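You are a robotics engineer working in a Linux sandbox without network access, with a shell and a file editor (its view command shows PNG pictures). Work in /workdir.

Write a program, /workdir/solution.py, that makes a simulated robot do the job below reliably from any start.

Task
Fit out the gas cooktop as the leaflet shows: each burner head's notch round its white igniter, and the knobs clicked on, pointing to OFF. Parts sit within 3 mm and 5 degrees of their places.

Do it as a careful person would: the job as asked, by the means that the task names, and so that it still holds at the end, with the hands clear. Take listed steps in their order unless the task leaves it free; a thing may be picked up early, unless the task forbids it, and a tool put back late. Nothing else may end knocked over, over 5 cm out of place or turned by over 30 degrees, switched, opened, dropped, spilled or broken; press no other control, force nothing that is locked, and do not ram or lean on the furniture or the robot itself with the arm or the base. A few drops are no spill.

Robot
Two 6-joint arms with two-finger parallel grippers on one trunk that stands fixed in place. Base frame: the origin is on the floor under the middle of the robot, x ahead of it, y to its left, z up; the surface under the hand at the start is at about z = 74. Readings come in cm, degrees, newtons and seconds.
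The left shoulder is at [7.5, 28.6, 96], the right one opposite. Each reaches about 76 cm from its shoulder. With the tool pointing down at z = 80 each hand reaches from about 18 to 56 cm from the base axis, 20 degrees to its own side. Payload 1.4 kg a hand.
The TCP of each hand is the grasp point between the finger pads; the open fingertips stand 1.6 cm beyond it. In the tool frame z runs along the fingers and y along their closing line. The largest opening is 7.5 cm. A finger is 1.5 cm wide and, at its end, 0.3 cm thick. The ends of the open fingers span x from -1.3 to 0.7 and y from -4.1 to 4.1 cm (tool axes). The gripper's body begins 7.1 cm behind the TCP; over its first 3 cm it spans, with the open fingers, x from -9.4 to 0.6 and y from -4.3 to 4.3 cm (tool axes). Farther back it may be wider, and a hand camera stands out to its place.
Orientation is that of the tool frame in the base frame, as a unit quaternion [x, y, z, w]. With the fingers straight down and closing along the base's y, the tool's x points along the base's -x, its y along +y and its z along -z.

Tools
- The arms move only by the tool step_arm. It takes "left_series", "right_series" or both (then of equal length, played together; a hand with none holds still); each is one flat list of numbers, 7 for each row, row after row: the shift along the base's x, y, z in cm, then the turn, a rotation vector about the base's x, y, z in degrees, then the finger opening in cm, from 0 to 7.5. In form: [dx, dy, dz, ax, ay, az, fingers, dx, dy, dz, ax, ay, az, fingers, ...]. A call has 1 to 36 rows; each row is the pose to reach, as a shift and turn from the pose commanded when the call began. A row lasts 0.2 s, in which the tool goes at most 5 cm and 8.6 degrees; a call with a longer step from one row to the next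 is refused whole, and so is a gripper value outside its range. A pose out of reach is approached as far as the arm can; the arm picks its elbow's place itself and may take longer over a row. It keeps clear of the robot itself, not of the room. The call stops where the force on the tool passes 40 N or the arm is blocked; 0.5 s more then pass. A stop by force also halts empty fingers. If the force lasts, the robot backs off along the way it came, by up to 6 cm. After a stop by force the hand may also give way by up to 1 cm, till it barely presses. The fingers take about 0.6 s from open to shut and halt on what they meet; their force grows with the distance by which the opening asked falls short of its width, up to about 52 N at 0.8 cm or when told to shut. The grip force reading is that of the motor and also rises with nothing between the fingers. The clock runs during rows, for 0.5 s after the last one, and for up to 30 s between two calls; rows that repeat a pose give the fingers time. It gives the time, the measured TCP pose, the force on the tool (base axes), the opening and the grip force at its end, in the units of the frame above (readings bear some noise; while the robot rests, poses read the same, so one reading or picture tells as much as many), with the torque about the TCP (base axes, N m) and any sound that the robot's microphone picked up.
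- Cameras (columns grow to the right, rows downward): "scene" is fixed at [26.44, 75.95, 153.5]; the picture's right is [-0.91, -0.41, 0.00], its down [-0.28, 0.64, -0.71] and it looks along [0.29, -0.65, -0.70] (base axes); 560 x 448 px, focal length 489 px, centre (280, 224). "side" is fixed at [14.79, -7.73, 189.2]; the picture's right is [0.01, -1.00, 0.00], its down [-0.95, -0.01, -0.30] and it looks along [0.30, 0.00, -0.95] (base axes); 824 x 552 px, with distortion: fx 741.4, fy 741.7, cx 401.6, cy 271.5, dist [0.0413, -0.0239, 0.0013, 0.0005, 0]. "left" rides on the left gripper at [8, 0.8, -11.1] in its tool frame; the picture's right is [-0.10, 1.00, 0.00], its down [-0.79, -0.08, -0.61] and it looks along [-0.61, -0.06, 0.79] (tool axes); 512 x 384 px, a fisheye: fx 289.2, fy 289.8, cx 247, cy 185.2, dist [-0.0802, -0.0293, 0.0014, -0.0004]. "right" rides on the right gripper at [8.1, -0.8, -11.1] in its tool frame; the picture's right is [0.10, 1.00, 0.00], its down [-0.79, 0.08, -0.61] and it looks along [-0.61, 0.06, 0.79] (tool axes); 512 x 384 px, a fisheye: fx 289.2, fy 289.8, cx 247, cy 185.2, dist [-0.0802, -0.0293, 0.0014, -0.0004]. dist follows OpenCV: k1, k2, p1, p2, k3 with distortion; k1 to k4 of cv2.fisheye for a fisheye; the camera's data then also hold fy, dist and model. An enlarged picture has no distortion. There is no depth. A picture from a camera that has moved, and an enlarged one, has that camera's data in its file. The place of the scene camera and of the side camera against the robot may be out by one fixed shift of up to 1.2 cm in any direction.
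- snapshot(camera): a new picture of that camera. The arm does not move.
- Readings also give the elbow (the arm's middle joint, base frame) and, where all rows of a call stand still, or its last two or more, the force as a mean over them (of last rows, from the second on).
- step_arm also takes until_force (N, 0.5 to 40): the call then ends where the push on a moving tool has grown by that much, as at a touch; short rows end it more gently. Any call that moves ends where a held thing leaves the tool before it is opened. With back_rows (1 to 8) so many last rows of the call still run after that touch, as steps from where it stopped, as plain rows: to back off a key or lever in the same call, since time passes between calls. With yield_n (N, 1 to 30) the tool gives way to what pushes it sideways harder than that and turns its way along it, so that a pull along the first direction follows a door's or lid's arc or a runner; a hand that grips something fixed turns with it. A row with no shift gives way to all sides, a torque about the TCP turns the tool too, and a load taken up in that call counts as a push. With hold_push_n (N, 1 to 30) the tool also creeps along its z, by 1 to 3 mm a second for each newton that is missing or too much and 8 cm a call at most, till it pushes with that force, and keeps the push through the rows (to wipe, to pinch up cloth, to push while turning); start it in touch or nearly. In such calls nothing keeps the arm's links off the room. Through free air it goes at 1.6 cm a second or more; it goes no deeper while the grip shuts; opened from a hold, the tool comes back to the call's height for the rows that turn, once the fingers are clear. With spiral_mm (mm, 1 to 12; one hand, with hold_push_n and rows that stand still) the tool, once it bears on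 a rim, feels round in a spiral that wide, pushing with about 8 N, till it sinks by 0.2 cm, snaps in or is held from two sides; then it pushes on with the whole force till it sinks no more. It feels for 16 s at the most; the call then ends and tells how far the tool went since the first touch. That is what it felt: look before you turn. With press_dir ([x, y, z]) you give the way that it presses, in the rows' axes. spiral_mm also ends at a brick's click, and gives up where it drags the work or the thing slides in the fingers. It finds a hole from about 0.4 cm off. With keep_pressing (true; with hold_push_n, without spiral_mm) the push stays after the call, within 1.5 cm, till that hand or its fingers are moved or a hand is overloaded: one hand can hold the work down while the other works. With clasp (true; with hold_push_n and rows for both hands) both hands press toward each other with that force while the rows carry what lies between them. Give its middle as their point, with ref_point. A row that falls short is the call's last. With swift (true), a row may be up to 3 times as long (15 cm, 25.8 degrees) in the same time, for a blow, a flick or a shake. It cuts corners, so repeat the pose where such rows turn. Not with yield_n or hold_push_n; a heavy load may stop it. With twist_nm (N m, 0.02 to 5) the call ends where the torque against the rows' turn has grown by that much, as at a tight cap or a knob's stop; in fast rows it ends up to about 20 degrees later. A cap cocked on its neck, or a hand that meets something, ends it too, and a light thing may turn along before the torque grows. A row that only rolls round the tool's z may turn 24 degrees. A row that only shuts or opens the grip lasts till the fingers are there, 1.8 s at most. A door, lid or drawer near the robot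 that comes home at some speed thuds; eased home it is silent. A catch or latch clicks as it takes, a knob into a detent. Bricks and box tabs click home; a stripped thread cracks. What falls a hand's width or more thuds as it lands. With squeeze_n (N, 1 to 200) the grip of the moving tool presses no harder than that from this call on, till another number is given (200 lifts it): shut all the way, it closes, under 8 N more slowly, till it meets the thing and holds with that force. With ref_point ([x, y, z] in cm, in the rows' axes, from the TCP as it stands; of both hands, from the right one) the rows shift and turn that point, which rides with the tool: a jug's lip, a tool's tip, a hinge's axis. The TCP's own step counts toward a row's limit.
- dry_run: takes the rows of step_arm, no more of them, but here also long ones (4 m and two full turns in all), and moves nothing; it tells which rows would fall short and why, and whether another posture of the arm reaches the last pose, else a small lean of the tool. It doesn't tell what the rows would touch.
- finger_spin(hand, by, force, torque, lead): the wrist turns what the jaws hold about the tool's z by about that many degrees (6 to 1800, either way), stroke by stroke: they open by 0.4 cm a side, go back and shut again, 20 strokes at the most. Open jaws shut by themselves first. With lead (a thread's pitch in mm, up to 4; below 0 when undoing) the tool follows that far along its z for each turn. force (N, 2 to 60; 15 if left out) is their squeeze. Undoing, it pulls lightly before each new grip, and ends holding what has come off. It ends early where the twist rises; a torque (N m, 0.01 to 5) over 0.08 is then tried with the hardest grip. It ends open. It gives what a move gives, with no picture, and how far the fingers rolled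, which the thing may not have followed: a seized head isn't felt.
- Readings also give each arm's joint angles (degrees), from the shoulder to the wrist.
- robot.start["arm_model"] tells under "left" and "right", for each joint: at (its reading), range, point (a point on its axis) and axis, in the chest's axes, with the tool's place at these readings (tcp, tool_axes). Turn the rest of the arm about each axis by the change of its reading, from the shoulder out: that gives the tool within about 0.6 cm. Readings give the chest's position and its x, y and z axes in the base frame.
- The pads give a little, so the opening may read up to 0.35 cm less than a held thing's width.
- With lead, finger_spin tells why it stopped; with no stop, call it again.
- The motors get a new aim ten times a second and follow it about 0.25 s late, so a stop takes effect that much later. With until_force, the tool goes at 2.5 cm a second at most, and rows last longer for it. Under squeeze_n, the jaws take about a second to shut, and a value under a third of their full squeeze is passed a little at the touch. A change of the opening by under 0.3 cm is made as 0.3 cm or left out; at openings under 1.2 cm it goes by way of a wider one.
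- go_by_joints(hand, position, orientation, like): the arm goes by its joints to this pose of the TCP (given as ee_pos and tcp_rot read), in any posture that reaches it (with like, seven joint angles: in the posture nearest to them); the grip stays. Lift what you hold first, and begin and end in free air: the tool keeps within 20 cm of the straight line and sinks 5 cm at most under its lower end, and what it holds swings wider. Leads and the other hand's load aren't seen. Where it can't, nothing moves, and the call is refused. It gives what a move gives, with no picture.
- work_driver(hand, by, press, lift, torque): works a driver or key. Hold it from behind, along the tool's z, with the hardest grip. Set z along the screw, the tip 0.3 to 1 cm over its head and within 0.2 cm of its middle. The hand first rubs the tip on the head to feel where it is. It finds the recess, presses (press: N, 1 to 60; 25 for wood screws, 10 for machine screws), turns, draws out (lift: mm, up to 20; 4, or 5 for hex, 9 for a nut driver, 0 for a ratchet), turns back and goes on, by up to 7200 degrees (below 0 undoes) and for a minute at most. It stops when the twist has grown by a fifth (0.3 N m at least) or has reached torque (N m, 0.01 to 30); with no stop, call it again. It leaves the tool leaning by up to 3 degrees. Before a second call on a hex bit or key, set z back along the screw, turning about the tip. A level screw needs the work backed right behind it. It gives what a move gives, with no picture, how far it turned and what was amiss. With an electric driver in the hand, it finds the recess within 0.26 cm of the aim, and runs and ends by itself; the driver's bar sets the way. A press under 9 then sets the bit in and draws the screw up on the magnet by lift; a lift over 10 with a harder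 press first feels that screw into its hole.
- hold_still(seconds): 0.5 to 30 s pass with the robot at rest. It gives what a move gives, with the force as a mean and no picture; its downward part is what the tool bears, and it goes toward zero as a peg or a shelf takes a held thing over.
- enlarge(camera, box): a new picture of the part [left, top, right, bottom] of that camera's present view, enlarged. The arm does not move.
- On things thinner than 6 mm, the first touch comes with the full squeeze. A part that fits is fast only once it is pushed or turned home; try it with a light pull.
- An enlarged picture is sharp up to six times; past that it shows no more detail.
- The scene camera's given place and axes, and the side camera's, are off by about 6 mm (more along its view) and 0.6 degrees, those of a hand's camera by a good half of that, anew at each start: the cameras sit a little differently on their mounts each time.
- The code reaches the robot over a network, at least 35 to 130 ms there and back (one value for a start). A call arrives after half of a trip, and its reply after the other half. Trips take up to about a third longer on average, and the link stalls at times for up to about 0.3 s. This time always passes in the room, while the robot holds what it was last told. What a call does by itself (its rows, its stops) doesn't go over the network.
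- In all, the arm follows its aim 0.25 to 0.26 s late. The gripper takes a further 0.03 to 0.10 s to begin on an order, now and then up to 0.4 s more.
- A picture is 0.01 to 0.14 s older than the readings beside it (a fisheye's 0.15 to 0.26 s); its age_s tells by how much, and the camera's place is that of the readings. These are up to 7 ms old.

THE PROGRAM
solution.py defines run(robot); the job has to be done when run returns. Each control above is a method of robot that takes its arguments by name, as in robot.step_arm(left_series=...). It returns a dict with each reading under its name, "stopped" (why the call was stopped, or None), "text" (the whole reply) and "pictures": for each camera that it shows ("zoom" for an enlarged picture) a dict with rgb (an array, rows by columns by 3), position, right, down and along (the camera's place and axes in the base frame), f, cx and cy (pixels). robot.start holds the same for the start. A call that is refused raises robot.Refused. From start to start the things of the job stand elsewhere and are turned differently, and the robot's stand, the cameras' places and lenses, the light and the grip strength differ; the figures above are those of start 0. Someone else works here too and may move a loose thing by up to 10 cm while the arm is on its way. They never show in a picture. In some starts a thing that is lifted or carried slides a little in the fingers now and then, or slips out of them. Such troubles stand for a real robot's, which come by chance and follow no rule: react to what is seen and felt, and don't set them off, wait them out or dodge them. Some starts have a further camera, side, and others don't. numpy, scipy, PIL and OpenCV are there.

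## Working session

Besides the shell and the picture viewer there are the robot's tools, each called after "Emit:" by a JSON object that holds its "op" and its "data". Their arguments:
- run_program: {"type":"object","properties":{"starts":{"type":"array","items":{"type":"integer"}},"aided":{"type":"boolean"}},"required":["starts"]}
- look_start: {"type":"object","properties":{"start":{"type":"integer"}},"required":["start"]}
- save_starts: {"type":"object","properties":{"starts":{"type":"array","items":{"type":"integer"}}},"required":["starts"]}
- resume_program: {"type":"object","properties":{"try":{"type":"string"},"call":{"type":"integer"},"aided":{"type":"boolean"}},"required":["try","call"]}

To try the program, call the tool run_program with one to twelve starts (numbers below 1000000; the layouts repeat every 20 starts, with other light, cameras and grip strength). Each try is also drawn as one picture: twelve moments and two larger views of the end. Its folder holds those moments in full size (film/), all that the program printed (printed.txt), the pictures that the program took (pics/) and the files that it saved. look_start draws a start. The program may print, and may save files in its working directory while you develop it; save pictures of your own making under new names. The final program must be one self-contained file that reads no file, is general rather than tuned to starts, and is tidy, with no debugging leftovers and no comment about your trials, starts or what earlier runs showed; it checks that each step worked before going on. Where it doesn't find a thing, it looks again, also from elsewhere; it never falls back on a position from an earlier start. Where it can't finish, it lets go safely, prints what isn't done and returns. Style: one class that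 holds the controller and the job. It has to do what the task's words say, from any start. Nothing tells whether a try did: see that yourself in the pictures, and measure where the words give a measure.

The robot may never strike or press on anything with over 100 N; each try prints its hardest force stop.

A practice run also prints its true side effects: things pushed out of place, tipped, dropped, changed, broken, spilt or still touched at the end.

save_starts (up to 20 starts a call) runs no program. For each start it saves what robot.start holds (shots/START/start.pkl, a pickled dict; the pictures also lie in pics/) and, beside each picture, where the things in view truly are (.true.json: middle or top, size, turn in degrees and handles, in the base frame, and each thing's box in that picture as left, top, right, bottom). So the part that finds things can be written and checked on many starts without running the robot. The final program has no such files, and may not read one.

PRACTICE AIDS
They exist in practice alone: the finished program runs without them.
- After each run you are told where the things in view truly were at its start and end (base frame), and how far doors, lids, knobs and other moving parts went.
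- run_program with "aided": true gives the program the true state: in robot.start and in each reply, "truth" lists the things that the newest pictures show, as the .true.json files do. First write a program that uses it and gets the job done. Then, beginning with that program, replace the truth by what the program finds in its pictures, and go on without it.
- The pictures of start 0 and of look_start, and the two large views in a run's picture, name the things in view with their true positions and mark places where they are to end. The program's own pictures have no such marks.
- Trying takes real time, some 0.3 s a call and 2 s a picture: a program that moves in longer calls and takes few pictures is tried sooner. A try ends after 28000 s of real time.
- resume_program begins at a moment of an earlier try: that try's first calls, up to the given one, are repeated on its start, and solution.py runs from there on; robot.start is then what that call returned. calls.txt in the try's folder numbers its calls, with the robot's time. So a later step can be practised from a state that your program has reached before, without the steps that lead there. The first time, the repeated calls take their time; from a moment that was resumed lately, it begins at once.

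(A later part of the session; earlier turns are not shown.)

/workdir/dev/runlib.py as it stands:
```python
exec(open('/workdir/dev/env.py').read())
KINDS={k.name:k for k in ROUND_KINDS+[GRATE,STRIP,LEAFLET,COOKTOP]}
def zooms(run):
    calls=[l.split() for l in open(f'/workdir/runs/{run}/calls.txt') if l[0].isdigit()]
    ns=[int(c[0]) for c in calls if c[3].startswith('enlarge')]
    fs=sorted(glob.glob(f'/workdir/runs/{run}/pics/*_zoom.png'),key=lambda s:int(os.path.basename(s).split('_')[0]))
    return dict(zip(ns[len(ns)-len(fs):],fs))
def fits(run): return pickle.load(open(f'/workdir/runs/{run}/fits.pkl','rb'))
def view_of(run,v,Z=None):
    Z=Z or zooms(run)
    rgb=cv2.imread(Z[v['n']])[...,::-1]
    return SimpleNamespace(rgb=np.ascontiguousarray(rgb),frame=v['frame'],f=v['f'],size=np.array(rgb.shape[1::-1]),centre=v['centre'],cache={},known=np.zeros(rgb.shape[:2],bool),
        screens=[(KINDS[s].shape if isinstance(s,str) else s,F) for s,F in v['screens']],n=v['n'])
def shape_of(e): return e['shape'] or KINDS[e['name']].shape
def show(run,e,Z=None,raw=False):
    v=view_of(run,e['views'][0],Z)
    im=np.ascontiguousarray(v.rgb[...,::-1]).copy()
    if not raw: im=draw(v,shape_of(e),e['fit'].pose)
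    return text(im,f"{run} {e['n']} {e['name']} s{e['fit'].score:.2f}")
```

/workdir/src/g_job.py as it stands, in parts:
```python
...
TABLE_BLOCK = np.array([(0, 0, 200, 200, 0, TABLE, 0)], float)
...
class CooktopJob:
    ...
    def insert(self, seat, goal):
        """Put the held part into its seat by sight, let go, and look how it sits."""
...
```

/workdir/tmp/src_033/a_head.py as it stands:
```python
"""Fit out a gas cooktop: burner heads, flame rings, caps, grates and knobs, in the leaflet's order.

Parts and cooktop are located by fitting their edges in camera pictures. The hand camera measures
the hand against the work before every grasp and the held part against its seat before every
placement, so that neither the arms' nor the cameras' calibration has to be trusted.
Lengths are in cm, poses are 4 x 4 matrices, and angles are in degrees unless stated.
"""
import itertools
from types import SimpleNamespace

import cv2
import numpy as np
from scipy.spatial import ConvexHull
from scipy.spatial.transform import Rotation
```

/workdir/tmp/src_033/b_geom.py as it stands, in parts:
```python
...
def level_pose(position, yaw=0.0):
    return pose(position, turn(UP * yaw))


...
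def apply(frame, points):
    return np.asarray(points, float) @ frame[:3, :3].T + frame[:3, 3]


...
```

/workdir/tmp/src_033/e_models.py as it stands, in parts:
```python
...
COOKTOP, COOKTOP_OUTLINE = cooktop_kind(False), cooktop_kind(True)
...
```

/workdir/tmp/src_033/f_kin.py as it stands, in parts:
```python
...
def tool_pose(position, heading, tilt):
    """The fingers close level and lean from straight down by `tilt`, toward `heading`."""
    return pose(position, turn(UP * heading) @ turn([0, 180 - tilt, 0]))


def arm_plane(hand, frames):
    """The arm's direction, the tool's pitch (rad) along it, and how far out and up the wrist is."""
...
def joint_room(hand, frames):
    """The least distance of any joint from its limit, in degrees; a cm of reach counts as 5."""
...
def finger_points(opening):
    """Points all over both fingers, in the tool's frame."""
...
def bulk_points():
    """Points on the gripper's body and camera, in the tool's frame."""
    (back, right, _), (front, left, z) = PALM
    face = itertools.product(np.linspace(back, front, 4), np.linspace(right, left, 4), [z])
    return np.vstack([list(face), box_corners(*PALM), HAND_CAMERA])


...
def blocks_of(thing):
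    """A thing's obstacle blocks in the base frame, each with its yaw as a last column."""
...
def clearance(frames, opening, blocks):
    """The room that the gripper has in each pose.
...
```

```bash
cd /workdir && sed -n 78,232p src/g_job.py; sed -n 150,270p src/f_kin.py
```

```text
    # ----- Moving ---------------------------------------------------------------------------

    def read_pose(self, hand):
        rotation = Rotation.from_quat(self.reading[hand + "_tcp_rot"]).as_matrix()
        return pose(self.reading[hand + "_ee_pos"], rotation)

    def width(self, hand):
        return self.reading[hand + "_gripper_width"]

    def tool(self, hand):
        """Where the tool truly is: its reading, corrected by what the camera last measured."""
        read, error = self.read_pose(hand), self.arm_error[hand]
        return pose(read[:3, 3] + error[:3, 3], error[:3, :3] @ read[:3, :3])

    @staticmethod
    def as_read(frames, error):
        """What an arm with this error reads when its tool is truly in the given poses."""
        result = np.array(frames)
        result[..., :3, 3] -= error[:3, 3]
        result[..., :3, :3] = error[:3, :3].T @ result[..., :3, :3]
        return result

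    def error_near(self, hand, frame):
        known = self.known_errors[hand] or [(frame, np.eye(4))]
        return min(known, key=lambda entry: pose_distance(entry[0], frame))[1]

    def correct_arm(self, hand, seen, actual):
        """Take note that the hand's camera saw at `seen` what actually is at `actual`."""
        tool, read = actual @ inverse(seen) @ self.tool(hand), self.read_pose(hand)
        error = pose(tool[:3, 3] - read[:3, 3], tool[:3, :3] @ read[:3, :3].T)
        others = [entry for entry in self.known_errors[hand] if pose_distance(entry[0], tool) > 10]
        self.arm_error[hand], self.known_errors[hand] = error, others + [(tool, error)]

    def play(self, hand, frames, **options):
        """Run through poses, given as the arm reads them, and come to rest on the last.

        An arm that is nearly stretched takes longer to settle; one that falls short stays put.
        """
        self.parked.discard(hand)
        origin = self.read_pose(hand)
        for first in range(0, len(frames), 24):
            batch = frames[first:first + 24]
            pause = batch[-1:] * (1 if joint_room(hand, batch[-1]) > 12 else 4)
            rows = [[*(frame[:3, 3] - origin[:3, 3]), *turn_of(frame[:3, :3] @ origin[:3, :3].T),
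                     self.opening[hand]] for frame in batch + pause]
            self.reading = self.robot.step_arm(**{hand + "_series": np.ravel(rows).tolist()},
                                               **options)
            self.sounds.append(str(self.reading.get("heard")))
            if self.reading["stopped"]:
                raise RuntimeError(f"the {hand} arm was stopped: {self.reading['stopped']}")
            origin = batch[-1]
            if pose_distance(self.read_pose(hand), origin) > FAR_OFF:
                return

    def roam(self, hand, frames):
        """As `play`, for moves in free air, where a pose may be given up to spare the elbow."""
        frames = [self.read_pose(hand), *(within_reach(hand, frame) for frame in frames)]
        self.play(hand, [row for start, end in zip(frames, frames[1:])
                         for row in line_between(start, end, 4.5, 8)])

    def way_to(self, hand, goal):
        return line_between(self.read_pose(hand), self.as_read(goal, self.arm_error[hand]))

    def go(self, hand, goal, **options):
        self.play(hand, self.way_to(hand, goal), **options)

    def nudge(self, hand, shift, **options):
        self.go(hand, shifted(self.tool(hand), shift), **options)

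    def come_down(self, hand, goal):
        """Come down on a nearby pose after a small detour that is the same each time.

        The joints' friction and play then repeat, so that small corrections take full effect.
        """
        target = self.as_read(goal, self.arm_error[hand])
        inward, above = inward_at(hand, target), shifted(target, 1.2 * UP)
        aside = pose(above[:3, 3] + 0.7 * inward + 0.7 * np.cross(UP, inward),
                     turn(-2 * UP) @ above[:3, :3])
        self.play(hand, [*line_between(self.read_pose(hand), aside), aside, above, above,
                         blend(above, target, 0.6), target])

    def set_opening(self, hand, opening):
        if opening != self.opening[hand]:
            self.opening[hand] = opening
            self.play(hand, [self.read_pose(hand)])

    def obstacles(self, leave_out=()):
        things = [self.cooktop, self.leaflet, self.strip, *self.parts]
        blocks = [blocks_of(thing) for thing in things
                  if thing.pose is not None and all(thing is not other for other in leave_out)]
        return np.vstack([CHASSIS, *blocks, TABLE_BLOCK])

    def route(self, hand, goal, error):
        """The lowest short way to above a pose: a level swing, drawn in or out at its ends.

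        Gives the poses of the swing and the height above the goal at which the tool is still clear.
        """
        start, blocks = self.tool(hand), self.obstacles([self.held])
        body = np.vstack([finger_points(self.width(hand)), bulk_points()])
        if self.held:
            load = apply(inverse(self.held.grasp), outline_points(self.held.kind))
            body = np.vstack([body, load])
        best = None
        for pulls in itertools.product((0, 9, 18, -9), repeat=2):
            stops = [start, *(shifted(end, pull * inward_at(hand, end))
                              for end, pull in zip((start, goal), pulls) if pull), goal]
            frames = np.array([start] + [frame for a, b in zip(stops, stops[1:])
                                         for frame in arc_between(hand, a, b)])
            beside, above = gaps(spread_over(frames, body), blocks)
            lift = np.where(beside < 2.0, TRAVEL_ROOM - above, -np.inf).max((1, 2))
            floor = frames[:, 2, 3] + lift
            frames[:, 2, 3] = np.maximum(frames[:, 2, 3], floor.max())
            room = joint_room(hand, self.as_read(frames[1:], error))
            strain = 3 * max(0, 2 - room.min()) + 0.4 * np.clip(6 - room, 0, 4).sum()
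            cost = floor.max() + 0.3 * len(frames) + strain
            if best is None or cost < best[0]:
                best = cost, list(frames), max(lift[-1], 0)
        return best[1:]

    def follow(self, hand, frames, error):
        """Rise to the start of a route and follow it, taking on the error expected at its end."""
        for _ in range(3):
            if frames[0][2, 3] > self.tool(hand)[2, 3] + 0.5:
                self.roam(hand, self.way_to(hand, frames[0]))
        errors = self.arm_error[hand], error
        self.roam(hand, [blend(*(self.as_read(frame, each) for each in errors), share)
                         for frame, share in zip(frames, np.linspace(0, 1, len(frames)))][1:])
        self.arm_error[hand] = error

    def travel(self, hand, goal):
        """Go to a pose, or to as low above it as is safe without looking."""
        error = self.error_near(hand, goal)
        for _ in range(4):
            frames, hover = self.route(hand, goal, error)
            self.follow(hand, frames, error)
            if pose_distance(self.tool(hand), frames[-1]) < FAR_OFF:
                above = shifted(goal, UP * hover)
                for _ in range(2):
                    if pose_distance(self.tool(hand), above) > 0.9:
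                        self.roam(hand, self.way_to(hand, above))
                if pose_distance(self.tool(hand), above) < 2.5:
                    return
                break
        raise RuntimeError(f"the {hand} arm does not get there")

    def park(self, *hands):
        for hand in hands:
            if hand not in self.parked:
                self.travel(hand, tool_pose((-4, 60 * SIDES[hand], 94), 108 * SIDES[hand], 0))
                self.parked.add(hand)

    def take_turn(self, hand):
        """Make room for one arm to work."""
        self.park("left" if hand == "right" else "right")

    The fingertips' height is set by sight, so a little room under them is worth a lot.
    """
    room = []
    for points, worth, loss in ((finger_points(opening), 5, 0), (bulk_points(), 1, 0.5)):
        beside, above = gaps(spread_over(frames, points), blocks)
        room.append(np.hypot(beside, worth * np.maximum(above, 0)).min((-1, -2)) - loss)
    return np.minimum(*room)


def width_in(kind, grasp):
    """A part's width between the jaws: they take it by its rim, or else by its faces."""
    return kind.height if kind.is_round and abs(grasp[2, 1]) > 0.8 else kind.width


def opening_for(kind, grasp=np.eye(4)):
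    return float(np.clip(width_in(kind, grasp) + 1.7, 2.8, WIDEST))


def pad_of(tilt):
    """The point between the fingertips that goes to the grip, in the tool's frame."""
    return np.interp(tilt, [-30, 30], [-0.58, 0.42]), 0, 1.6


def grasps_of(kind):
    """Tool poses in the part's frame by grip, heading and tilt, and what speaks against each."""
    frames = np.zeros((len(kind.grips), len(HEADINGS), len(TILTS), 4, 4))
    costs = np.zeros(frames.shape[:3])
    for i, (x, y, height, cost) in enumerate(kind.grips):
        for j, tilt in enumerate(TILTS):
            tool = tool_pose((0, 0, 0), 0, tilt)
            pad = apply(tool, pad_of(tilt))
            frames[i, :, j] = TURNS @ shifted(tool, [x - pad[0], y, height - tips_of(tool)])
            costs[i, :, j] = cost + ((tilt - 15) / 25) ** 2 + 8 * (tilt < 0)
    if not kind.is_round:
        costs[:, HEADINGS % 90 != 0] = costs[:, :, TILTS < 20] = np.inf
    return frames, costs


def seating_costs(kind):
    """What speaks against a grasp, by heading and tilt, where the part goes into its seat.

    A knob is pressed on from above with the burners in view; a head's igniter is not to be touched.
    """
    heading, tilt = np.meshgrid(abs(wrap(HEADINGS)), TILTS, indexing="ij")
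    barred = (tilt < 0) | (bool(kind.shape.notch) & (abs(heading - 90) < 25))
    pressing = 0.8 * np.maximum(tilt - 30, 0) + 0.25 * np.maximum(heading - 80, 0)
    return np.where(barred, np.inf, pressing * (kind is KNOB))


def level_grasps(kind, frame, by_faces):
    """Grasps with level jaws, by the widest rim or the faces, on a round part lying any way up."""
    _, _, radius, z = kind.shape.circles.T
    rim = z[radius > radius.max() - 0.01].mean()
    waist = apply(frame, UP * (kind.height / 2 if by_faces else rim))
    floor = height_span(kind.shape, frame)[0] + 0.25
    tools = []
    for heading, tilt in itertools.product(range(0, 360, 5), range(-40, 56, 5)):
        tool = tool_pose((0, 0, 0), heading, tilt)
        slant = abs(tool[:3, 1] @ frame[:3, 2])
        if slant > 0.996 if by_faces else slant < 0.06:
            tool = shifted(tool, waist - apply(tool, (0, 0, 1.1)))
            tools.append(shifted(tool, UP * max(0, floor - tips_of(tool))))
    return inverse(frame) @ np.reshape(tools, (-1, 4, 4))


def postures(kind, fallen):
    """The orientations in which to look for a thing that stands upright or may have fallen."""
    if not kind.is_round:
        return [turn(UP * yaw) for yaw in range(0, kind.yaws[1], 6)]
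    leans = [18, 35, 62, 90] + ([] if kind.reversible else [120, 145, 165, 180])
    return [np.eye(3)] + [turn(UP * yaw) @ turn([0, lean, 0]) for lean in leans if fallen
                          for yaw in range(0, 360, 24 if lean < 180 else 360)]


def matched(kind, goal, frame):
    """The goal, turned as the part is if its turn does not matter."""
    return goal if kind.yaws else goal @ level_pose((0, 0, 0), yaw_of(inverse(goal) @ frame))


def misfit(kind, frame, goal):
    """The farthest that any point of a part's outline is from where it should be."""
    points = outline_points(kind)
    return norm(apply(frame, points) - apply(goal, points)).max()


def line_between(start, goal, step=3.0, angle=6.0):
    """Poses that lead straight from one pose to another; the first is left out."""
    shift, rotation = goal[:3, 3] - start[:3, 3], turn_of(goal[:3, :3] @ start[:3, :3].T)
    count = int(max(norm(shift) / step, norm(rotation) / angle)) + 1
    return [blend(start, goal, share) for share in np.arange(1, count + 1) / count]


def arc_between(hand, start, goal):
    """Poses that swing round the arm's base from one pose to another; the first is left out."""
    base, ends, rests = shoulder(hand) * [1, 1, 0], [], []
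    for frame in (start, goal):
        x, y, z = frame[:3, 3] - base
        bearing = np.degrees(np.arctan2(y, x))
        heading = bearing + wrap(np.degrees(np.arctan2(-frame[0, 1], frame[1, 1])) - bearing)
        ends.append(np.array([np.hypot(x, y), z, bearing, heading]))
        rests.append(turn(-UP * heading) @ frame[:3, :3])
    change, nod = ends[1] - ends[0], turn_of(rests[1] @ rests[0].T)
    length = norm([*change[:2], np.radians(change[2]) * max(ends[0][0], ends[1][0])])
    count = int(max(length / 3, np.hypot(change[3], norm(nod)) / 6)) + 1
    frames = []
    for share in np.arange(1, count + 1) / count:
        radius, z, bearing, heading = ends[0] + change * share
        frames.append(pose(base + turn(UP * bearing) @ [radius, 0, z],
                           turn(UP * heading) @ turn(nod * share) @ rests[0]))
    return frames


def lens_pixels(lens, local):
    """Where points, given in a camera's frame, show in its own (distorted) picture."""
    off_axis = np.arctan2(norm(local[:, :2]), local[:, 2])
    k1, k2 = lens.get("dist", (0, 0))[:2]
    radius = np.minimum(off_axis, 1.2)
    radius = radius if lens.get("model") == "fisheye" else np.tan(np.minimum(radius, 0.9))
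    radius = radius * (1 + k1 * radius ** 2 + k2 * radius ** 4) * lens["f"]
    return local[:, :2] * (radius / (norm(local[:, :2]) + 1e-9))[:, None] + [lens["cx"], lens["cy"]]
```

```bash
cd /workdir && cat dev/vb.py; ls runs/034_start813/pics | sed -n 1,400p | grep -E "^1(6[4-9]|7[0-9])"; grep -E "^ *(167|178|187) " runs/034_start813/calls.txt | cut -c1-600
```

```text
# vb.py out cols h RUN:n,n,fK  best fit at call n (fK: film frame K)
exec(open('/workdir/dev/runlib.py').read())
ims=[]
for a in sys.argv[4:]:
    run,ns=a.split(':'); F=fits(run); Z=zooms(run)
    for n in ns.split(','):
        if n[0]=='f': ims.append(cv2.imread(sorted(glob.glob(f'/workdir/runs/{run}/film/*'))[int(n[1:])])); continue
        n=int(n); es=[e for e in F if e['n']==n]
        ims.append(show(run,max(es,key=lambda e:e['fit'].score),Z) if es else text(cv2.imread(Z[n]),f'{run} {n}'))
montage(ims,sys.argv[1],int(sys.argv[2]),int(sys.argv[3]))
165_zoom.json
165_zoom.png
167_zoom.json
167_zoom.png
173_zoom.json
173_zoom.png
167 267.2 s step_arm
178 282.8 s step_arm
187 296.7 s step_arm
```

```bash
cd /workdir && python3 dev/vb.py tmp/a.png 3 420 034_start813:164,166,177,161,f5,f6 && grep -n "^\[167\]\|^\[178\]\|^\[187\]\|^\[196\]\|^\[205\]" runs/034_start813/notes.txt | grep "~l" | cut -c1-700
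```

```text
433:[167]    ~l n3 d[-0.16 -0.02 -3.78] r1.1 got[-0.21  0.06 -2.89] F[-1.2 -3.1  3.2] w6.07/0.0 {'until_force': 15} stopped in row 3 (left hand): the force on the tool changed by as much as was asked; the commanded pose now lies on the row's line, as far along as the tool got stopped in row 3 (left hand): the force on the tool changed by as much as was asked; the commanded pose now lies on the row's line, as far along as the tool got
455:[178]    ~l n3 d[-0.01  0.02 -3.46] r0.5 got[-0.16  0.2  -2.49] F[-0.3 -1.3  1.4] w6.09/0.1 {'until_force': 15} stopped in row 3 (left hand): the force on the tool changed by as much as was asked; the commanded pose now lies on the row's line, as far along as the tool got stopped in row 3 (left hand): the force on the tool changed by as much as was asked; the commanded pose now lies on the row's line, as far along as the tool got
473:[187]    ~l n3 d[ 0.03 -0.08 -3.78] r0.4 got[-0.09  0.13 -2.86] F[ 0.7 -1.5  0.5] w6.09/0.1 {'until_force': 15} stopped in row 3 (left hand): the force on the tool changed by as much as was asked; the commanded pose now lies on the row's line, as far along as the tool got stopped in row 3 (left hand): the force on the tool changed by as much as was asked; the commanded pose now lies on the row's line, as far along as the tool got
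491:[196]    ~l n3 d[-0.01  0.26 -3.68] r1.1 got[-0.15  0.26 -2.82] F[ 0.5 -1.4  1.5] w6.09/0.0 {'until_force': 15} stopped in row 3 (left hand): the force on the tool changed by as much as was asked; the commanded pose now lies on the row's line, as far along as the tool got stopped in row 3 (left hand): the force on the tool changed by as much as was asked; the commanded pose now lies on the row's line, as far along as the tool got
509:[205]    ~l n3 d[ 0.06  0.07 -3.85] r1.0 got[-0.15  0.18 -2.98] F[-0.3 -1.8  2.4] w6.09/0.0 {'until_force': 15} stopped in row 3 (left hand): the force on the tool changed by as much as was asked; the commanded pose now lies on the row's line, as far along as the tool got stopped in row 3 (left hand): the force on the tool changed by as much as was asked; the commanded pose now lies on the row's line, as far along as the tool got
```

View /workdir/tmp/a.png

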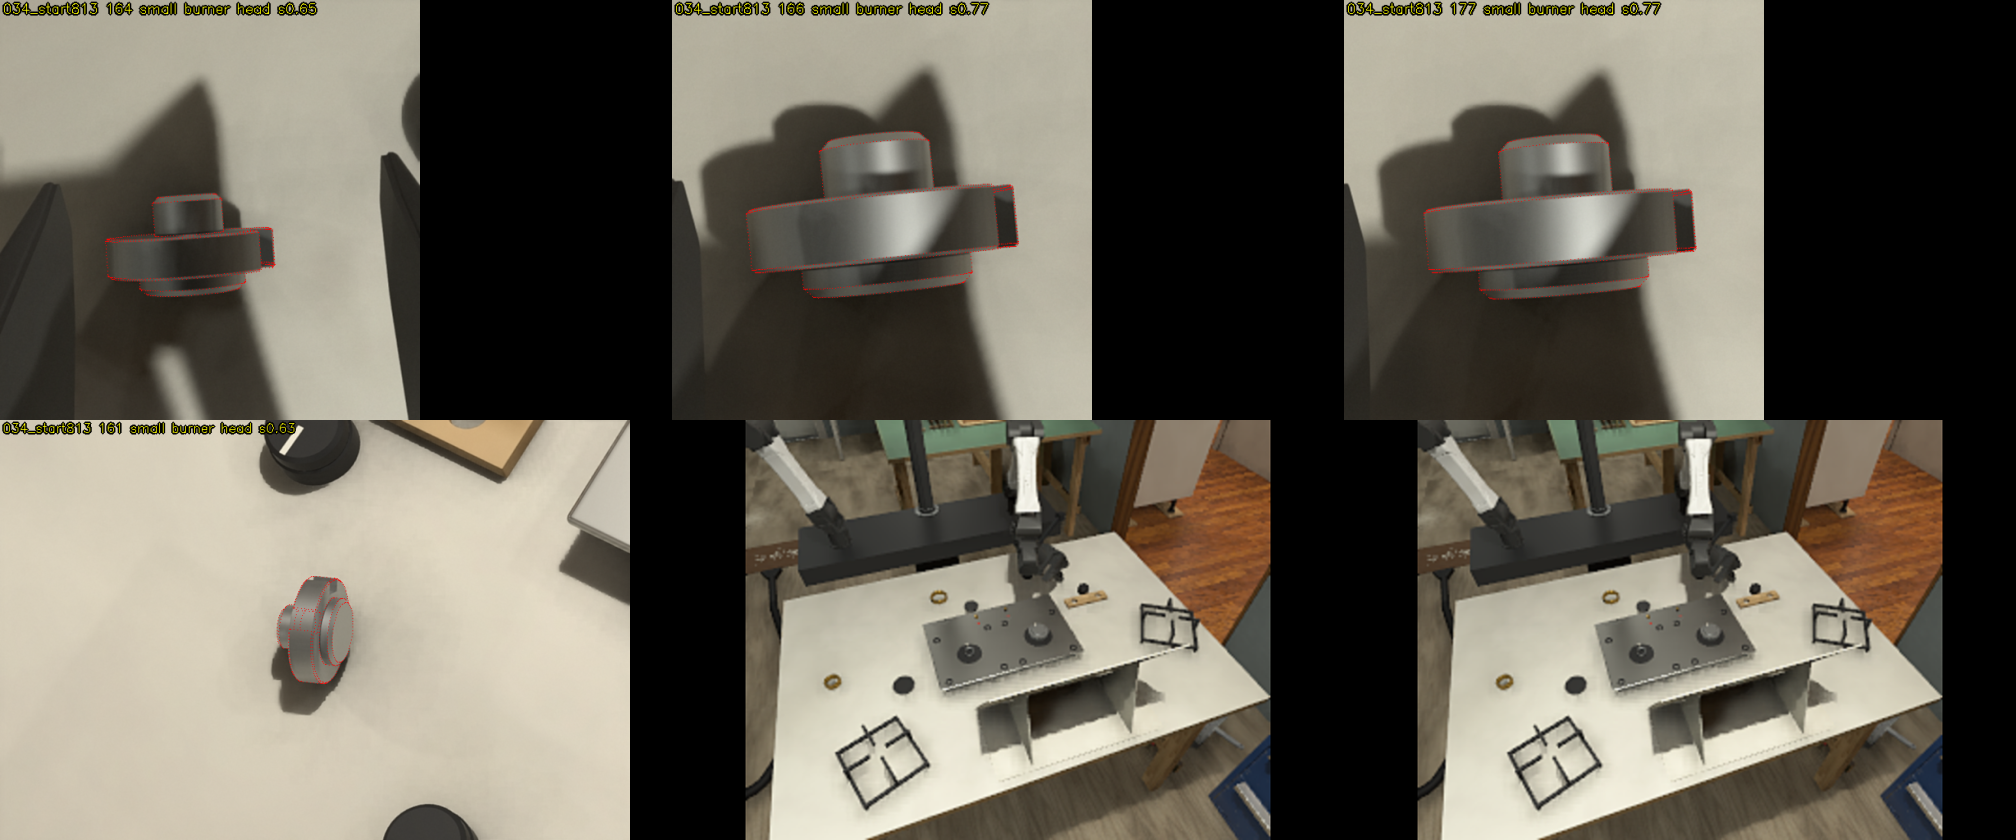

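```bash
cd /workdir && sed -n 1,150p src/f_kin.py
```

```text
# ---------------------------------------------------------------------------------------------
# The arms: reach, bulk and grasps
# ---------------------------------------------------------------------------------------------

SIDES = {"left": 1, "right": -1}
UPPER, FORE, WRIST = 26.4, 25.224, 7.4    # lengths of the links
WIDEST = 7.5
HEADINGS = np.arange(0, 360, 10)
TURNS = np.array([level_pose((0, 0, 0), heading) for heading in HEADINGS])
TILTS = np.r_[-36:0:12, 0:66:5]
# Sections of a finger: tool z, its back's x, and its inner and outer face beyond half the opening.
FINGER = np.array([(1.6, -0.79, -0.02, 0.29), (-1.0, -2.88, 0.07, 0.76), (-3.5, -5.24, 0.25, 1.8),
                   (-7.1, -8.6, 0.4, 3.0)])
FINGER_FRONT = 0.62
PALM = (-9.4, -4.8, -20), (1.2, 4.8, -7.1)
HAND_CAMERA = [(x, y, z) for x, z in ((8.4, -10.55), (9.95, -12.5), (8, -14), (6.5, -12.1))
               for y in (2.2, -2.2)]
CHASSIS = np.array([(3, 0, 14.5, 43, 0, 88, 0)], float)


def shoulder(hand):
    return np.array([6.0, 30.0 * SIDES[hand], 96.0])


def inward_at(hand, frame):
    """The level direction from a pose toward the arm's shoulder."""
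    way = (shoulder(hand) - frame[:3, 3]) * [1, 1, 0]
    return way / norm(way)


def tool_pose(position, heading, tilt):
    """The fingers close level and lean from straight down by `tilt`, toward `heading`."""
    return pose(position, turn(UP * heading) @ turn([0, 180 - tilt, 0]))


def arm_plane(hand, frames):
    """The arm's direction, the tool's pitch (rad) along it, and how far out and up the wrist is."""
    along = frames[..., :3, 2]
    pivot = frames[..., :3, 3] - frames[..., :3, :3] @ [4.4, 0, 16.63] - shoulder(hand)
    radius = norm(pivot[..., :2])
    outward = pivot * [1, 1, 0] / radius[..., None]
    pitch = np.arctan2(-along[..., 2], np.sum(along * outward, -1))
    return outward, pitch, radius - 2 - WRIST * np.cos(pitch), pivot[..., 2] + WRIST * np.sin(pitch)


def joint_room(hand, frames):
    """The least distance of any joint from its limit, in degrees; a cm of reach counts as 5."""
    outward, pitch, out, up = arm_plane(hand, frames)
    across, along, span = frames[..., :3, 0], frames[..., :3, 2], np.hypot(out, up)
    side = np.arcsin(np.clip(np.cross(outward, along)[..., 2], -1, 1))
    bend = np.arccos(np.clip((span ** 2 - UPPER ** 2 - FORE ** 2) / (2 * UPPER * FORE), -1, 1))
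    lean = np.arctan2(out, up) - np.arctan2(FORE * np.sin(bend), UPPER + FORE * np.cos(bend))
    unrolled = -np.sin(pitch)[..., None] * outward - np.cos(pitch)[..., None] * UP
    roll = np.arctan2(np.sum(np.cross(unrolled, across) * along, -1), np.sum(unrolled * across, -1))
    near = out + WRIST * np.cos(pitch) - 8
    side, pitch, bend, lean, roll = np.degrees([side, pitch, bend, lean, roll])
    return np.min([5 * (UPPER + FORE - span), 3 * near, 161 - bend, 103 - abs(lean - 15),
                   88 - abs(pitch - lean - bend + 76.24), 88 - abs(side), 118 - abs(roll)], axis=0)


def within_reach(hand, frame):
    """The pose, moved in or out so far that the elbow neither straightens nor folds up."""
    outward, _, out, up = arm_plane(hand, frame)
    least, most = np.sqrt(np.maximum(np.square([11, UPPER + FORE - 0.8]) - up ** 2, 0))
    return shifted(frame, outward * (np.clip(out, least, most) - out))


def finger_points(opening):
    """Points all over both fingers, in the tool's frame."""
    points = []
    for z in (1.6, 0.8, 0, -1, -2.2, -3.5, -5.2, -7.1):
        back, inner, outer = (np.interp(-z, -FINGER[:, 0], column) for column in FINGER.T[1:])
        points += [(x, side * (opening / 2 + y), z) for side in (1, -1) for y in (inner, outer)
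                   for x in np.linspace(back, FINGER_FRONT, int(2 - back / 1.7))]
    points += [(FINGER_FRONT, side * opening / 2, z)
               for side in (1, -1) for z in (-0.35, -0.7, -1.4, -1.8)]
    return np.array(points)


def tips_of(tool):
    """The height of the fingers' lowest point."""
    return apply(tool, finger_points(0))[:, 2].min()


def bulk_points():
    """Points on the gripper's body and camera, in the tool's frame."""
    (back, right, _), (front, left, z) = PALM
    face = itertools.product(np.linspace(back, front, 4), np.linspace(right, left, 4), [z])
    return np.vstack([list(face), box_corners(*PALM), HAND_CAMERA])


def gripper_shape(opening):
    """The gripper as its own camera sees it: the fingers' edges, and what hides the work."""
    lines, solids = [], [box_corners(*PALM)]
    for side in (1, -1):
        def corner(x, y, z):
            return x, side * (opening / 2 + y), z
        back = [corner(x, inner, z) for z, x, inner, _ in FINGER]
        crest = [corner(FINGER_FRONT, outer, z) for z, _, _, outer in FINGER]
        tip, heel = corner(FINGER_FRONT, -0.04, 1.6), corner(FINGER_FRONT, 0.2, -3)
        outline = [*back[2::-1], tip, *crest[:2], corner(FINGER_FRONT, 1.58, -3)]
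        lines += [*zip(outline, outline[1:]), (tip, heel)]
        flank = [corner(x, inner + 0.3, z) for z, x, inner, _ in FINGER]
        front = [corner(FINGER_FRONT, inner, z) for z, _, inner, _ in FINGER]
        solids += [np.array([part[i:i + 2] for part in (back, crest, flank, front)]).reshape(-1, 3)
                   for i in range(3)]
    return make_shape(lines=lines), make_shape(solids=solids)


def outline_points(kind):
    """Points on the underside of a part, in its own frame."""
    if kind.is_round:
        return RING * kind.width / 2
    edge = np.linspace(*kind.shape.corners[[0, -1], 0], 9)
    return np.array([(x, y, 0) for x in edge for y in edge])


def blocks_of(thing):
    """A thing's obstacle blocks in the base frame, each with its yaw as a last column."""
    blocks = np.c_[thing.kind.blocks, np.full(len(thing.kind.blocks), yaw_of(thing.pose))]
    if lean_of(thing.pose) > 8:
        points = apply(thing.pose, thing.kind.shape.points)
        middle = apply(thing.pose, thing.kind.shape.middle)[:2]
        radius = norm(points[:, :2] - middle).max()
        return np.array([[*middle, 0, 0, radius, points[:, 2].max(), 0]])
    blocks[:, :2] = apply(thing.pose, blocks[:, :3] * [1, 1, 0])[:, :2]
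    blocks[:, 5] += thing.pose[2, 3]
    return blocks


def gaps(points, blocks):
    """How far each point is beside and above each block."""
    x, y, half_x, half_y, radius, top, yaw = blocks.T
    dx, dy = points[..., :1] - x, points[..., 1:2] - y
    cos, sin = np.cos(np.radians(yaw)), np.sin(np.radians(yaw))
    beside = np.hypot(np.maximum(abs(dx * cos + dy * sin) - half_x, 0),
                      np.maximum(abs(dy * cos - dx * sin) - half_y, 0)) - radius
    return np.maximum(beside, 0), points[..., 2:] - top


def spread_over(frames, points):
    """The points as carried by each of several frames."""
    return points @ np.swapaxes(frames[..., :3, :3], -1, -2) + frames[..., None, :3, 3]


def clearance(frames, opening, blocks):
    """The room that the gripper has in each pose.
```

```bash
cd /workdir && cat > tmp/q813.py <<'E'
import sys; sys.path.insert(0,'/workdir')
exec(''.join(open(f'/workdir/src/{n}').read() for n in ['a_head.py','b_geom.py','c_shape.py','d_vision.py','e_models.py','f_kin.py','g_job.py']))
np.set_printoptions(precision=1,suppress=True,linewidth=200)
for dz in (0.9,0):
    T=tool_pose((32.52+1.4,34.92-0.6,77.26+dz),-69.5,35.6)
    print('room',joint_room('left',T))
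    B=apply(T,bulk_points()); 
    print(B[np.argsort(B[:,2])[:8]])
    Fp=apply(T,finger_points(6.09)); print(Fp[np.argsort(Fp[:,2])[:4]])
    print('wrist pivot',apply(T,np.array([-4.4,0,-16.63])), arm_plane('left',T))
E
python3 tmp/q813.py; ls runs/034_start813; sed -n 165,170p runs/034_start813/calls.txt; grep "^\[16[5-7]\]" runs/034_start813/notes.txt | cut -c1-400
```

```text
room 27.05332986735509
[[31.4 47.2 81.8]
 [27.3 45.7 81.8]
 [30.6 49.5 82.5]
 [26.5 47.9 82.5]
 [27.6 37.4 83.2]
 [30.6 38.5 83.2]
 [33.6 39.7 83.2]
 [36.6 40.8 83.2]]
[[36.9 35.  76.5]
 [37.2 35.1 76.5]
 [30.9 32.8 76.5]
 [31.2 32.9 76.5]]
wrist pivot [31.8 40.  94.2] (array([ 0.9,  0.4, -0. ]), np.float64(1.5804141704948433), np.float64(25.738451236256196), np.float64(5.642864466747976))
room 27.05332986735509
[[31.4 47.2 80.9]
 [27.3 45.7 80.9]
 [30.6 49.5 81.6]
 [26.5 47.9 81.6]
 [27.6 37.4 82.3]
 [30.6 38.5 82.3]
 [33.6 39.7 82.3]
 [36.6 40.8 82.3]]
[[36.9 35.  75.6]
 [37.2 35.1 75.6]
 [30.9 32.8 75.6]
 [31.2 32.9 75.6]]
wrist pivot [31.8 40.  93.3] (array([ 0.9,  0.4, -0. ]), np.float64(1.5804141704948433), np.float64(25.738451236256196), np.float64(4.74286446674797))
calls.txt
film
film.png
fits.pkl
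notes.txt
pics
printed.txt
solution.py
state.pkl
165 264.2 s step_arm
166 264.3 s enlarge
167 267.2 s step_arm
168 268.8 s hold_still
169 270.0 s step_arm
170 270.2 s enlarge
[165]    ~l n7 d[-0.02 -1.04 -2.42] r2.0 got[ 0.05 -1.03 -2.27] F[-0.8 -0.1  0.7] w6.09/0.0   
[166]    find small burner head s0.77 c521 d[ 0.09 -0.07 -0.02] r[-0.1 -0.5  0.1] 0.7s
[166]    yaw 58 ev1.4
[166]    err [-0.93  0.58  0.31] [1.24 2.   0.2 ]
[167]    ~l n3 d[-0.16 -0.02 -3.78] r1.1 got[-0.21  0.06 -2.89] F[-1.2 -3.1  3.2] w6.07/0.0 {'until_force': 15} stopped in row 3 (left hand): the force on the tool changed by as much as was asked; the commanded pose now lies on the row's line, as far along as the tool got stopped in row 3 (left hand): the force on the tool changed by as much as was asked; the commanded pose now lies on the row's l
[167]   !! TROUBLE in pick the left arm was stopped: stopped in row 3 (left hand): the force on the tool changed by as much as was asked; the commanded pose now lies on the row's line, as far along as the tool got 
[167]  recover
```

```bash
cd /workdir && grep -c "until_force': 15" runs/0{2[5-9],3}*/notes.txt 2>/dev/null | awk -F: '{s+=$2} END{print "descents",s}'; grep "until_force': 1[25]} stopped" runs/*/notes.txt | grep -v 034_start813 | sed 's/stopped in row.*//' | cut -c1-200 | tail -40
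```

```text
descents 1317
runs/022_start414/notes.txt:[334]    ~l n2 d[-0.29  0.01 -2.93] r1.1 got[-0.36 -0.07 -1.7 ] F[-0.3  0.3  0.2] w6.09/0.1 {'until_force': 15} 
runs/032_start805/notes.txt:[446]    ~l n2 d[ 0.15  0.03 -2.17] r0.7 got[ 0.1  -0.38 -1.32] F[-0.1 -1.4  1.3] w6.2/0.1 {'until_force': 15} 
runs/033_start915/notes.txt:[736]    ~l n3 d[ 0.02 -0.02 -3.57] r1.0 got[-0.01 -0.02 -2.83] F[ 0.7 -2.4  4.5] w5.29/0.1 {'until_force': 15} 
runs/033_start916/notes.txt:[698]    ~l n2 d[ 0.34 -0.08 -2.36] r1.1 got[ 0.07 -0.03  0.17] F[-5.7  2.2 12.3] w5.28/0.0 {'until_force': 15} 
runs/033_start916/notes.txt:[744]    ~r n2 d[ 0.09 -0.04 -2.34] r0.8 got[0.01 0.01 0.17] F[-6.2  0.6 13.3] w5.28/0.2 {'until_force': 15} 
```

```bash
cd /workdir && cp solution.py tmp/solution_dev_034.py && cat > solution.py <<'E'
import numpy as np
def run(robot):
    r=robot.start
    p0=np.array(r['left_ee_pos']); print(p0, r['left_joint angles'])
    for k in range(9):
        r=robot.step_arm(left_series=[0,0,-0.45,0,0,0,6.1]*3)
        print(np.round(np.array(r['left_ee_pos'])-p0,2), r['left_contact_force'], r['left_wrist_torque'], r['left_joint angles'], r['stopped'])
    robot.snapshot(camera='left'); robot.snapshot(camera='side'); robot.snapshot(camera='scene')
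E
```

```text
(no output)
```

Emit:
{"op": "resume_program", "data": {"try": "034_start813", "call": 165, "aided": true}}

```text
start 813: the program ran to its end; ended at 276 s after 12 calls; force stops 0; side effects: none; picture: runs/035_start813/film.png
truly, at the start (base frame, cm): large burner head middle [31.9, 12.8, 75.2], turned -3.0 degrees; large flame ring middle [29.3, -4.7, 74.7], turned 159.0 degrees; large burner cap middle [59.9, -20.6, 74.7], turned -176.0 degrees; burner grate middle [67.6, 51.2, 76.9], turned -121.0 degrees; small burner head middle [47.5, 47.5, 75.3], turned -130.0 degrees; small flame ring middle [52.5, -38.2, 74.7], turned -38.0 degrees; small burner cap middle [37.0, 4.0, 74.7], turned -93.0 degrees; burner grate middle [78.8, -28.4, 76.9], turned -161.0 degrees; control knob middle [41.3, 40.6, 75.2], turned 88.0 degrees; control knob middle [28.0, 26.2, 75.2], turned 29.0 degrees
truly, at the end (base frame, cm): large burner head middle [57.5, 18.0, 78.9], turned -90.0 degrees; large flame ring middle [29.3, -4.7, 74.7], turned 159.0 degrees; large burner cap middle [59.9, -20.6, 74.7], turned -176.0 degrees; burner grate middle [64.6, 56.7, 76.9], turned -122.0 degrees; small burner head middle [33.8, 35.2, 76.2], turned -160.0 degrees; small flame ring middle [52.5, -38.2, 74.7], turned -38.0 degrees; small burner cap middle [37.0, 4.0, 74.7], turned -93.0 degrees; burner grate middle [78.8, -28.4, 76.9], turned -161.0 degrees; control knob middle [41.3, 40.6, 75.2], turned 88.0 degrees; control knob middle [28.0, 26.2, 75.2], turned 29.0 degrees
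[33.65 34.33 80.72] [16.0, 32.9, 0.0, 120.2, 40.3, 123.1, -47.2]
[-0.02  0.   -0.49] [-1.3, -0.7, 0.9] [-0.02, 0.01, -0.03] [16.0, 33.7, 0.0, 120.3, 39.3, 123.1, -47.2] None
[ 0.01  0.   -0.94] [-0.3, -0.3, 0.2] [-0.02, 0.02, 0.01] [16.0, 34.6, 0.0, 120.2, 38.6, 123.1, -47.2] None
[ 0.03 -0.02 -1.39] [-0.3, -0.8, 1.1] [0.0, 0.01, 0.01] [16.0, 35.4, 0.0, 120.3, 37.7, 123.1, -47.2] None
[ 0.02  0.   -1.79] [0.6, -0.2, 1.5] [0.02, 0.02, 0.01] [16.0, 36.1, 0.0, 120.3, 36.9, 123.1, -47.2] None
[ 0.06  0.05 -2.31] [-0.6, 0.4, 0.7] [-0.01, 0.02, 0.05] [15.9, 37.0, 0.0, 120.4, 35.8, 123.1, -47.2] None
[ 0.04  0.06 -2.69] [-0.6, 0.7, 1.3] [0.02, 0.02, -0.02] [15.9, 37.7, 0.0, 120.4, 35.1, 123.1, -47.2] None
[ 0.02  0.05 -2.99] [-2.6, -1.8, 7.2] [-0.57, -0.51, -0.28] [16.0, 38.5, 0.0, 120.3, 34.8, 123.4, -46.9] None
[ 0.    0.08 -3.02] [-6.0, -4.7, 15.3] [-1.4, -1.28, -0.75] [16.2, 38.9, 0.0, 120.2, 34.8, 124.2, -46.1] None
[ 0.04  0.16 -3.04] [-9.0, -8.3, 26.6] [-2.21, -2.04, -1.31] [16.4, 39.3, 0.0, 120.1, 34.7, 124.9, -45.7] None
```

```bash
cd /workdir && ls runs/035_start813/pics; python3 - <<'E'
import cv2,glob,numpy as np
fs=sorted(glob.glob('/workdir/runs/035_start813/pics/*.png'))[-3:]
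ims=[]
for f in fs:
    im=cv2.imread(f); print(f,im.shape)
    ims.append(cv2.resize(im,(int(im.shape[1]*660/im.shape[0]),660),interpolation=cv2.INTER_CUBIC))
cv2.imwrite('/workdir/tmp/a.png',np.hstack(ims))
E
```

```text
206_left.json
206_left.png
207_side.json
207_side.png
208_scene.json
208_scene.png
/workdir/runs/035_start813/pics/206_left.png (384, 512, 3)
/workdir/runs/035_start813/pics/207_side.png (552, 824, 3)
/workdir/runs/035_start813/pics/208_scene.png (448, 560, 3)
```

View /workdir/tmp/a.png

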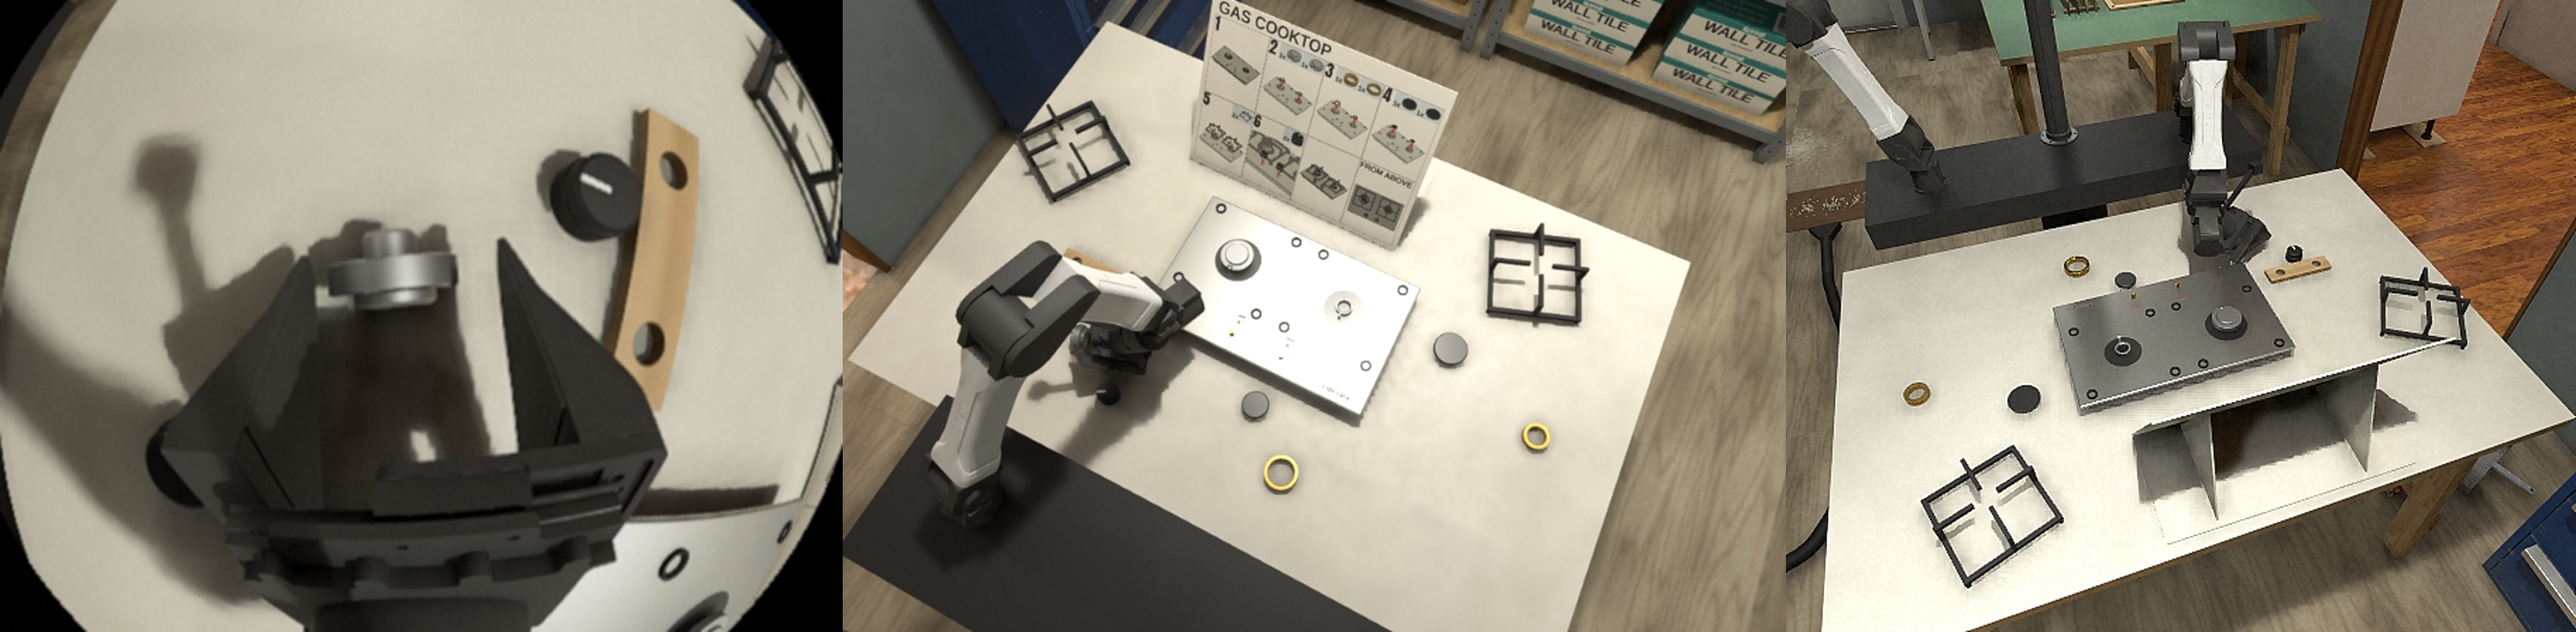

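```bash
cd /workdir && cp tmp/solution_dev_034.py solution.py && cat > tmp/q813.py <<'E'
import sys; sys.path.insert(0,'/workdir')
exec(''.join(open(f'/workdir/src/{n}').read() for n in ['a_head.py','b_geom.py','c_shape.py','d_vision.py','e_models.py','f_kin.py','g_job.py']))
np.set_printoptions(precision=1,suppress=True,linewidth=200)
ck=SimpleNamespace(kind=COOKTOP,pose=level_pose((57.5,8.0,77.6),0))
for dz in (0.8,0):
    T=tool_pose((32.52+1.4,34.92-0.6,77.26+dz),-69.5,-35.6)
    print('room',joint_room('left',T),'clear',clearance(T,6.1,np.vstack([blocks_of(ck),TABLE_BLOCK])))
    B=apply(T,bulk_points()); 
    print(B[np.argsort(B[:,2])[:10]])
    print('wrist pivot',apply(T,np.array([-4.4,0,-16.63])))
E
python3 tmp/q813.py; grep -n "cooktop" runs/034_start813/notes.txt | head -5; for r in 022_start414:334 032_start805:446 033_start915:736; do dev/ev.sh ${r%:*} $((${r#*:}-14)) $((${r#*:}+14)) 200; dev/nt.sh ${r%:*} $((${r#*:}-14)) ${r#*:} | grep " pick \| approach "; echo; done
```

```text
room 39.70018622448828 clear 0.22543343330454613
[[33.5 21.6 78.4]
 [36.5 22.7 78.4]
 [39.5 23.8 78.4]
 [42.5 25.  78.4]
 [42.5 25.  78.4]
 [33.5 21.6 78.4]
 [32.5 24.3 80.4]
 [35.5 25.4 80.4]
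 [38.5 26.5 80.4]
 [41.5 27.7 80.4]]
wrist pivot [38.6 21.9 89. ]
room 41.01585932717464 clear -0.5
[[33.5 21.6 77.6]
 [36.5 22.7 77.6]
 [39.5 23.8 77.6]
 [42.5 25.  77.6]
 [42.5 25.  77.6]
 [33.5 21.6 77.6]
 [32.5 24.3 79.6]
 [35.5 25.4 79.6]
 [38.5 26.5 79.6]
 [41.5 27.7 79.6]]
wrist pivot [38.6 21.9 88.2]
17:[8]    find cooktop s0.80 c795 d[ 0.49  0.41 -1.63] r[0.3 0.8 0.1] 0.6s
23:[10]    find cooktop s0.76 c699 d[ 1.04 -0.45 -0.31] r[0.  0.1 0.2] 0.4s
31:[13]    find cooktop s0.66 c382 d[ 2.56 -2.22  2.55] r[-1.8 -3.2 -0.1] 0.5s
43:[18]    find cooktop s0.69 c440 d[-0.01 -2.19 -3.62] r[-1.   4.4 -1.1] 2.7s
243:[90]    find cooktop s0.71 c413 d[ 0.32  0.66 -0.25] r[ 1.5 -0.9 -0.3] 0.8s
[323] inspect -> T(26.3,4.5,76.5 h-0.0 t0.3) truth[-0.1 0.1 -0.06] y50 l180
[324] !! approach shead is turned otherwise than it seemed 
[326] mv 48.5 left T(26.7,5.1,75.9 h50.0 t40.0) -> T(31.5,36.5,76.8 h-50.0 t55.0) False
[334] !! pick left arm was stopped: stopped in row 2 (left hand): force on tool changed by as much as was asked; commanded pose now lies on rows line, as far along as tool got 
[339] mv 52.3 right T(26.8,3.9,75.7 h125.0 t50.0) -> T(28.4,5.6,76.9 h-40.0 t45.0) False
[324] !! TROUBLE in approach the shead is turned otherwise than it seemed 
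[326] approach left shead (-0.75,0.00,0.61 y-0.3 l42.7)
[331] pick left shead (-0.75,0.00,0.61 y-0.3 l42.7)
[334] !! TROUBLE in pick the left arm was stopped: stopped in row 2 (left hand): the force on the tool changed by as much as was asked; the commanded pose now lies on the

[437] FOUND side scap T(38.4,-9.7,75.6 h0.2 t8.4) truth[0.2 -0.4 -0.28] y-131 l180
[437] mv 42.0 left T(37.5,-9.9,75.7 h10.0 t50.0) -> T(32.5,-5.3,77.0 h50.0 t42.5) False
[446] !! pick left arm was stopped: stopped in row 2 (left hand): force on tool changed by as much as was asked; commanded pose now lies on rows line, as far along as tool got 
[449] mv 45.6 right T(38.2,-10.6,76.0 h80.0 t50.0) -> T(32.3,-13.0,77.0 h-70.0 t42.5) False
[437] approach left scap (0.96,-0.18,0.06 y-9.6 l58.4)
[443] pick left scap (0.96,-0.18,0.06 y-9.6 l58.4)
[446] !! TROUBLE in pick the left arm was stopped: stopped in row 2 (left hand): the force on the tool changed by as much as was asked; the commanded pose now lies on the

[726] => [(knob, (32.4,12.9,74.0 y-25.4 l0.0), False, truth[0.3 -0.9 0.58] y71 l90)]
[730] FOUND scene knob (32.0,12.8,75.7 y-7.5 l90.0) truth[1.1 0.2 0.03] y71 l90
[730] mv 31.6 left T(31.2,11.1,76.7 h-108.6 t41.3) -> T(49.1,-10.7,79.5 h-89.4 t50.0) True
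[736] !! pick left arm was stopped: stopped in row 3 (left hand): force on tool changed by as much as was asked; commanded pose now lies on rows line, as far along as tool got 
[742] mv 37.6 left T(31.2,11.1,76.7 h-106.8 t39.9) -> T(49.1,-10.7,79.5 h-89.4 t50.0) True
[730] approach left knob T(0.00,0.96,1.85 h-90.0 t50.0)
[733] pick left knob T(0.00,0.96,1.85 h-90.0 t50.0)
[736] !! TROUBLE in pick the left arm was stopped: stopped in row 3 (left hand): the force on the tool changed by as much as was asked; the commanded pose now lies on the
```

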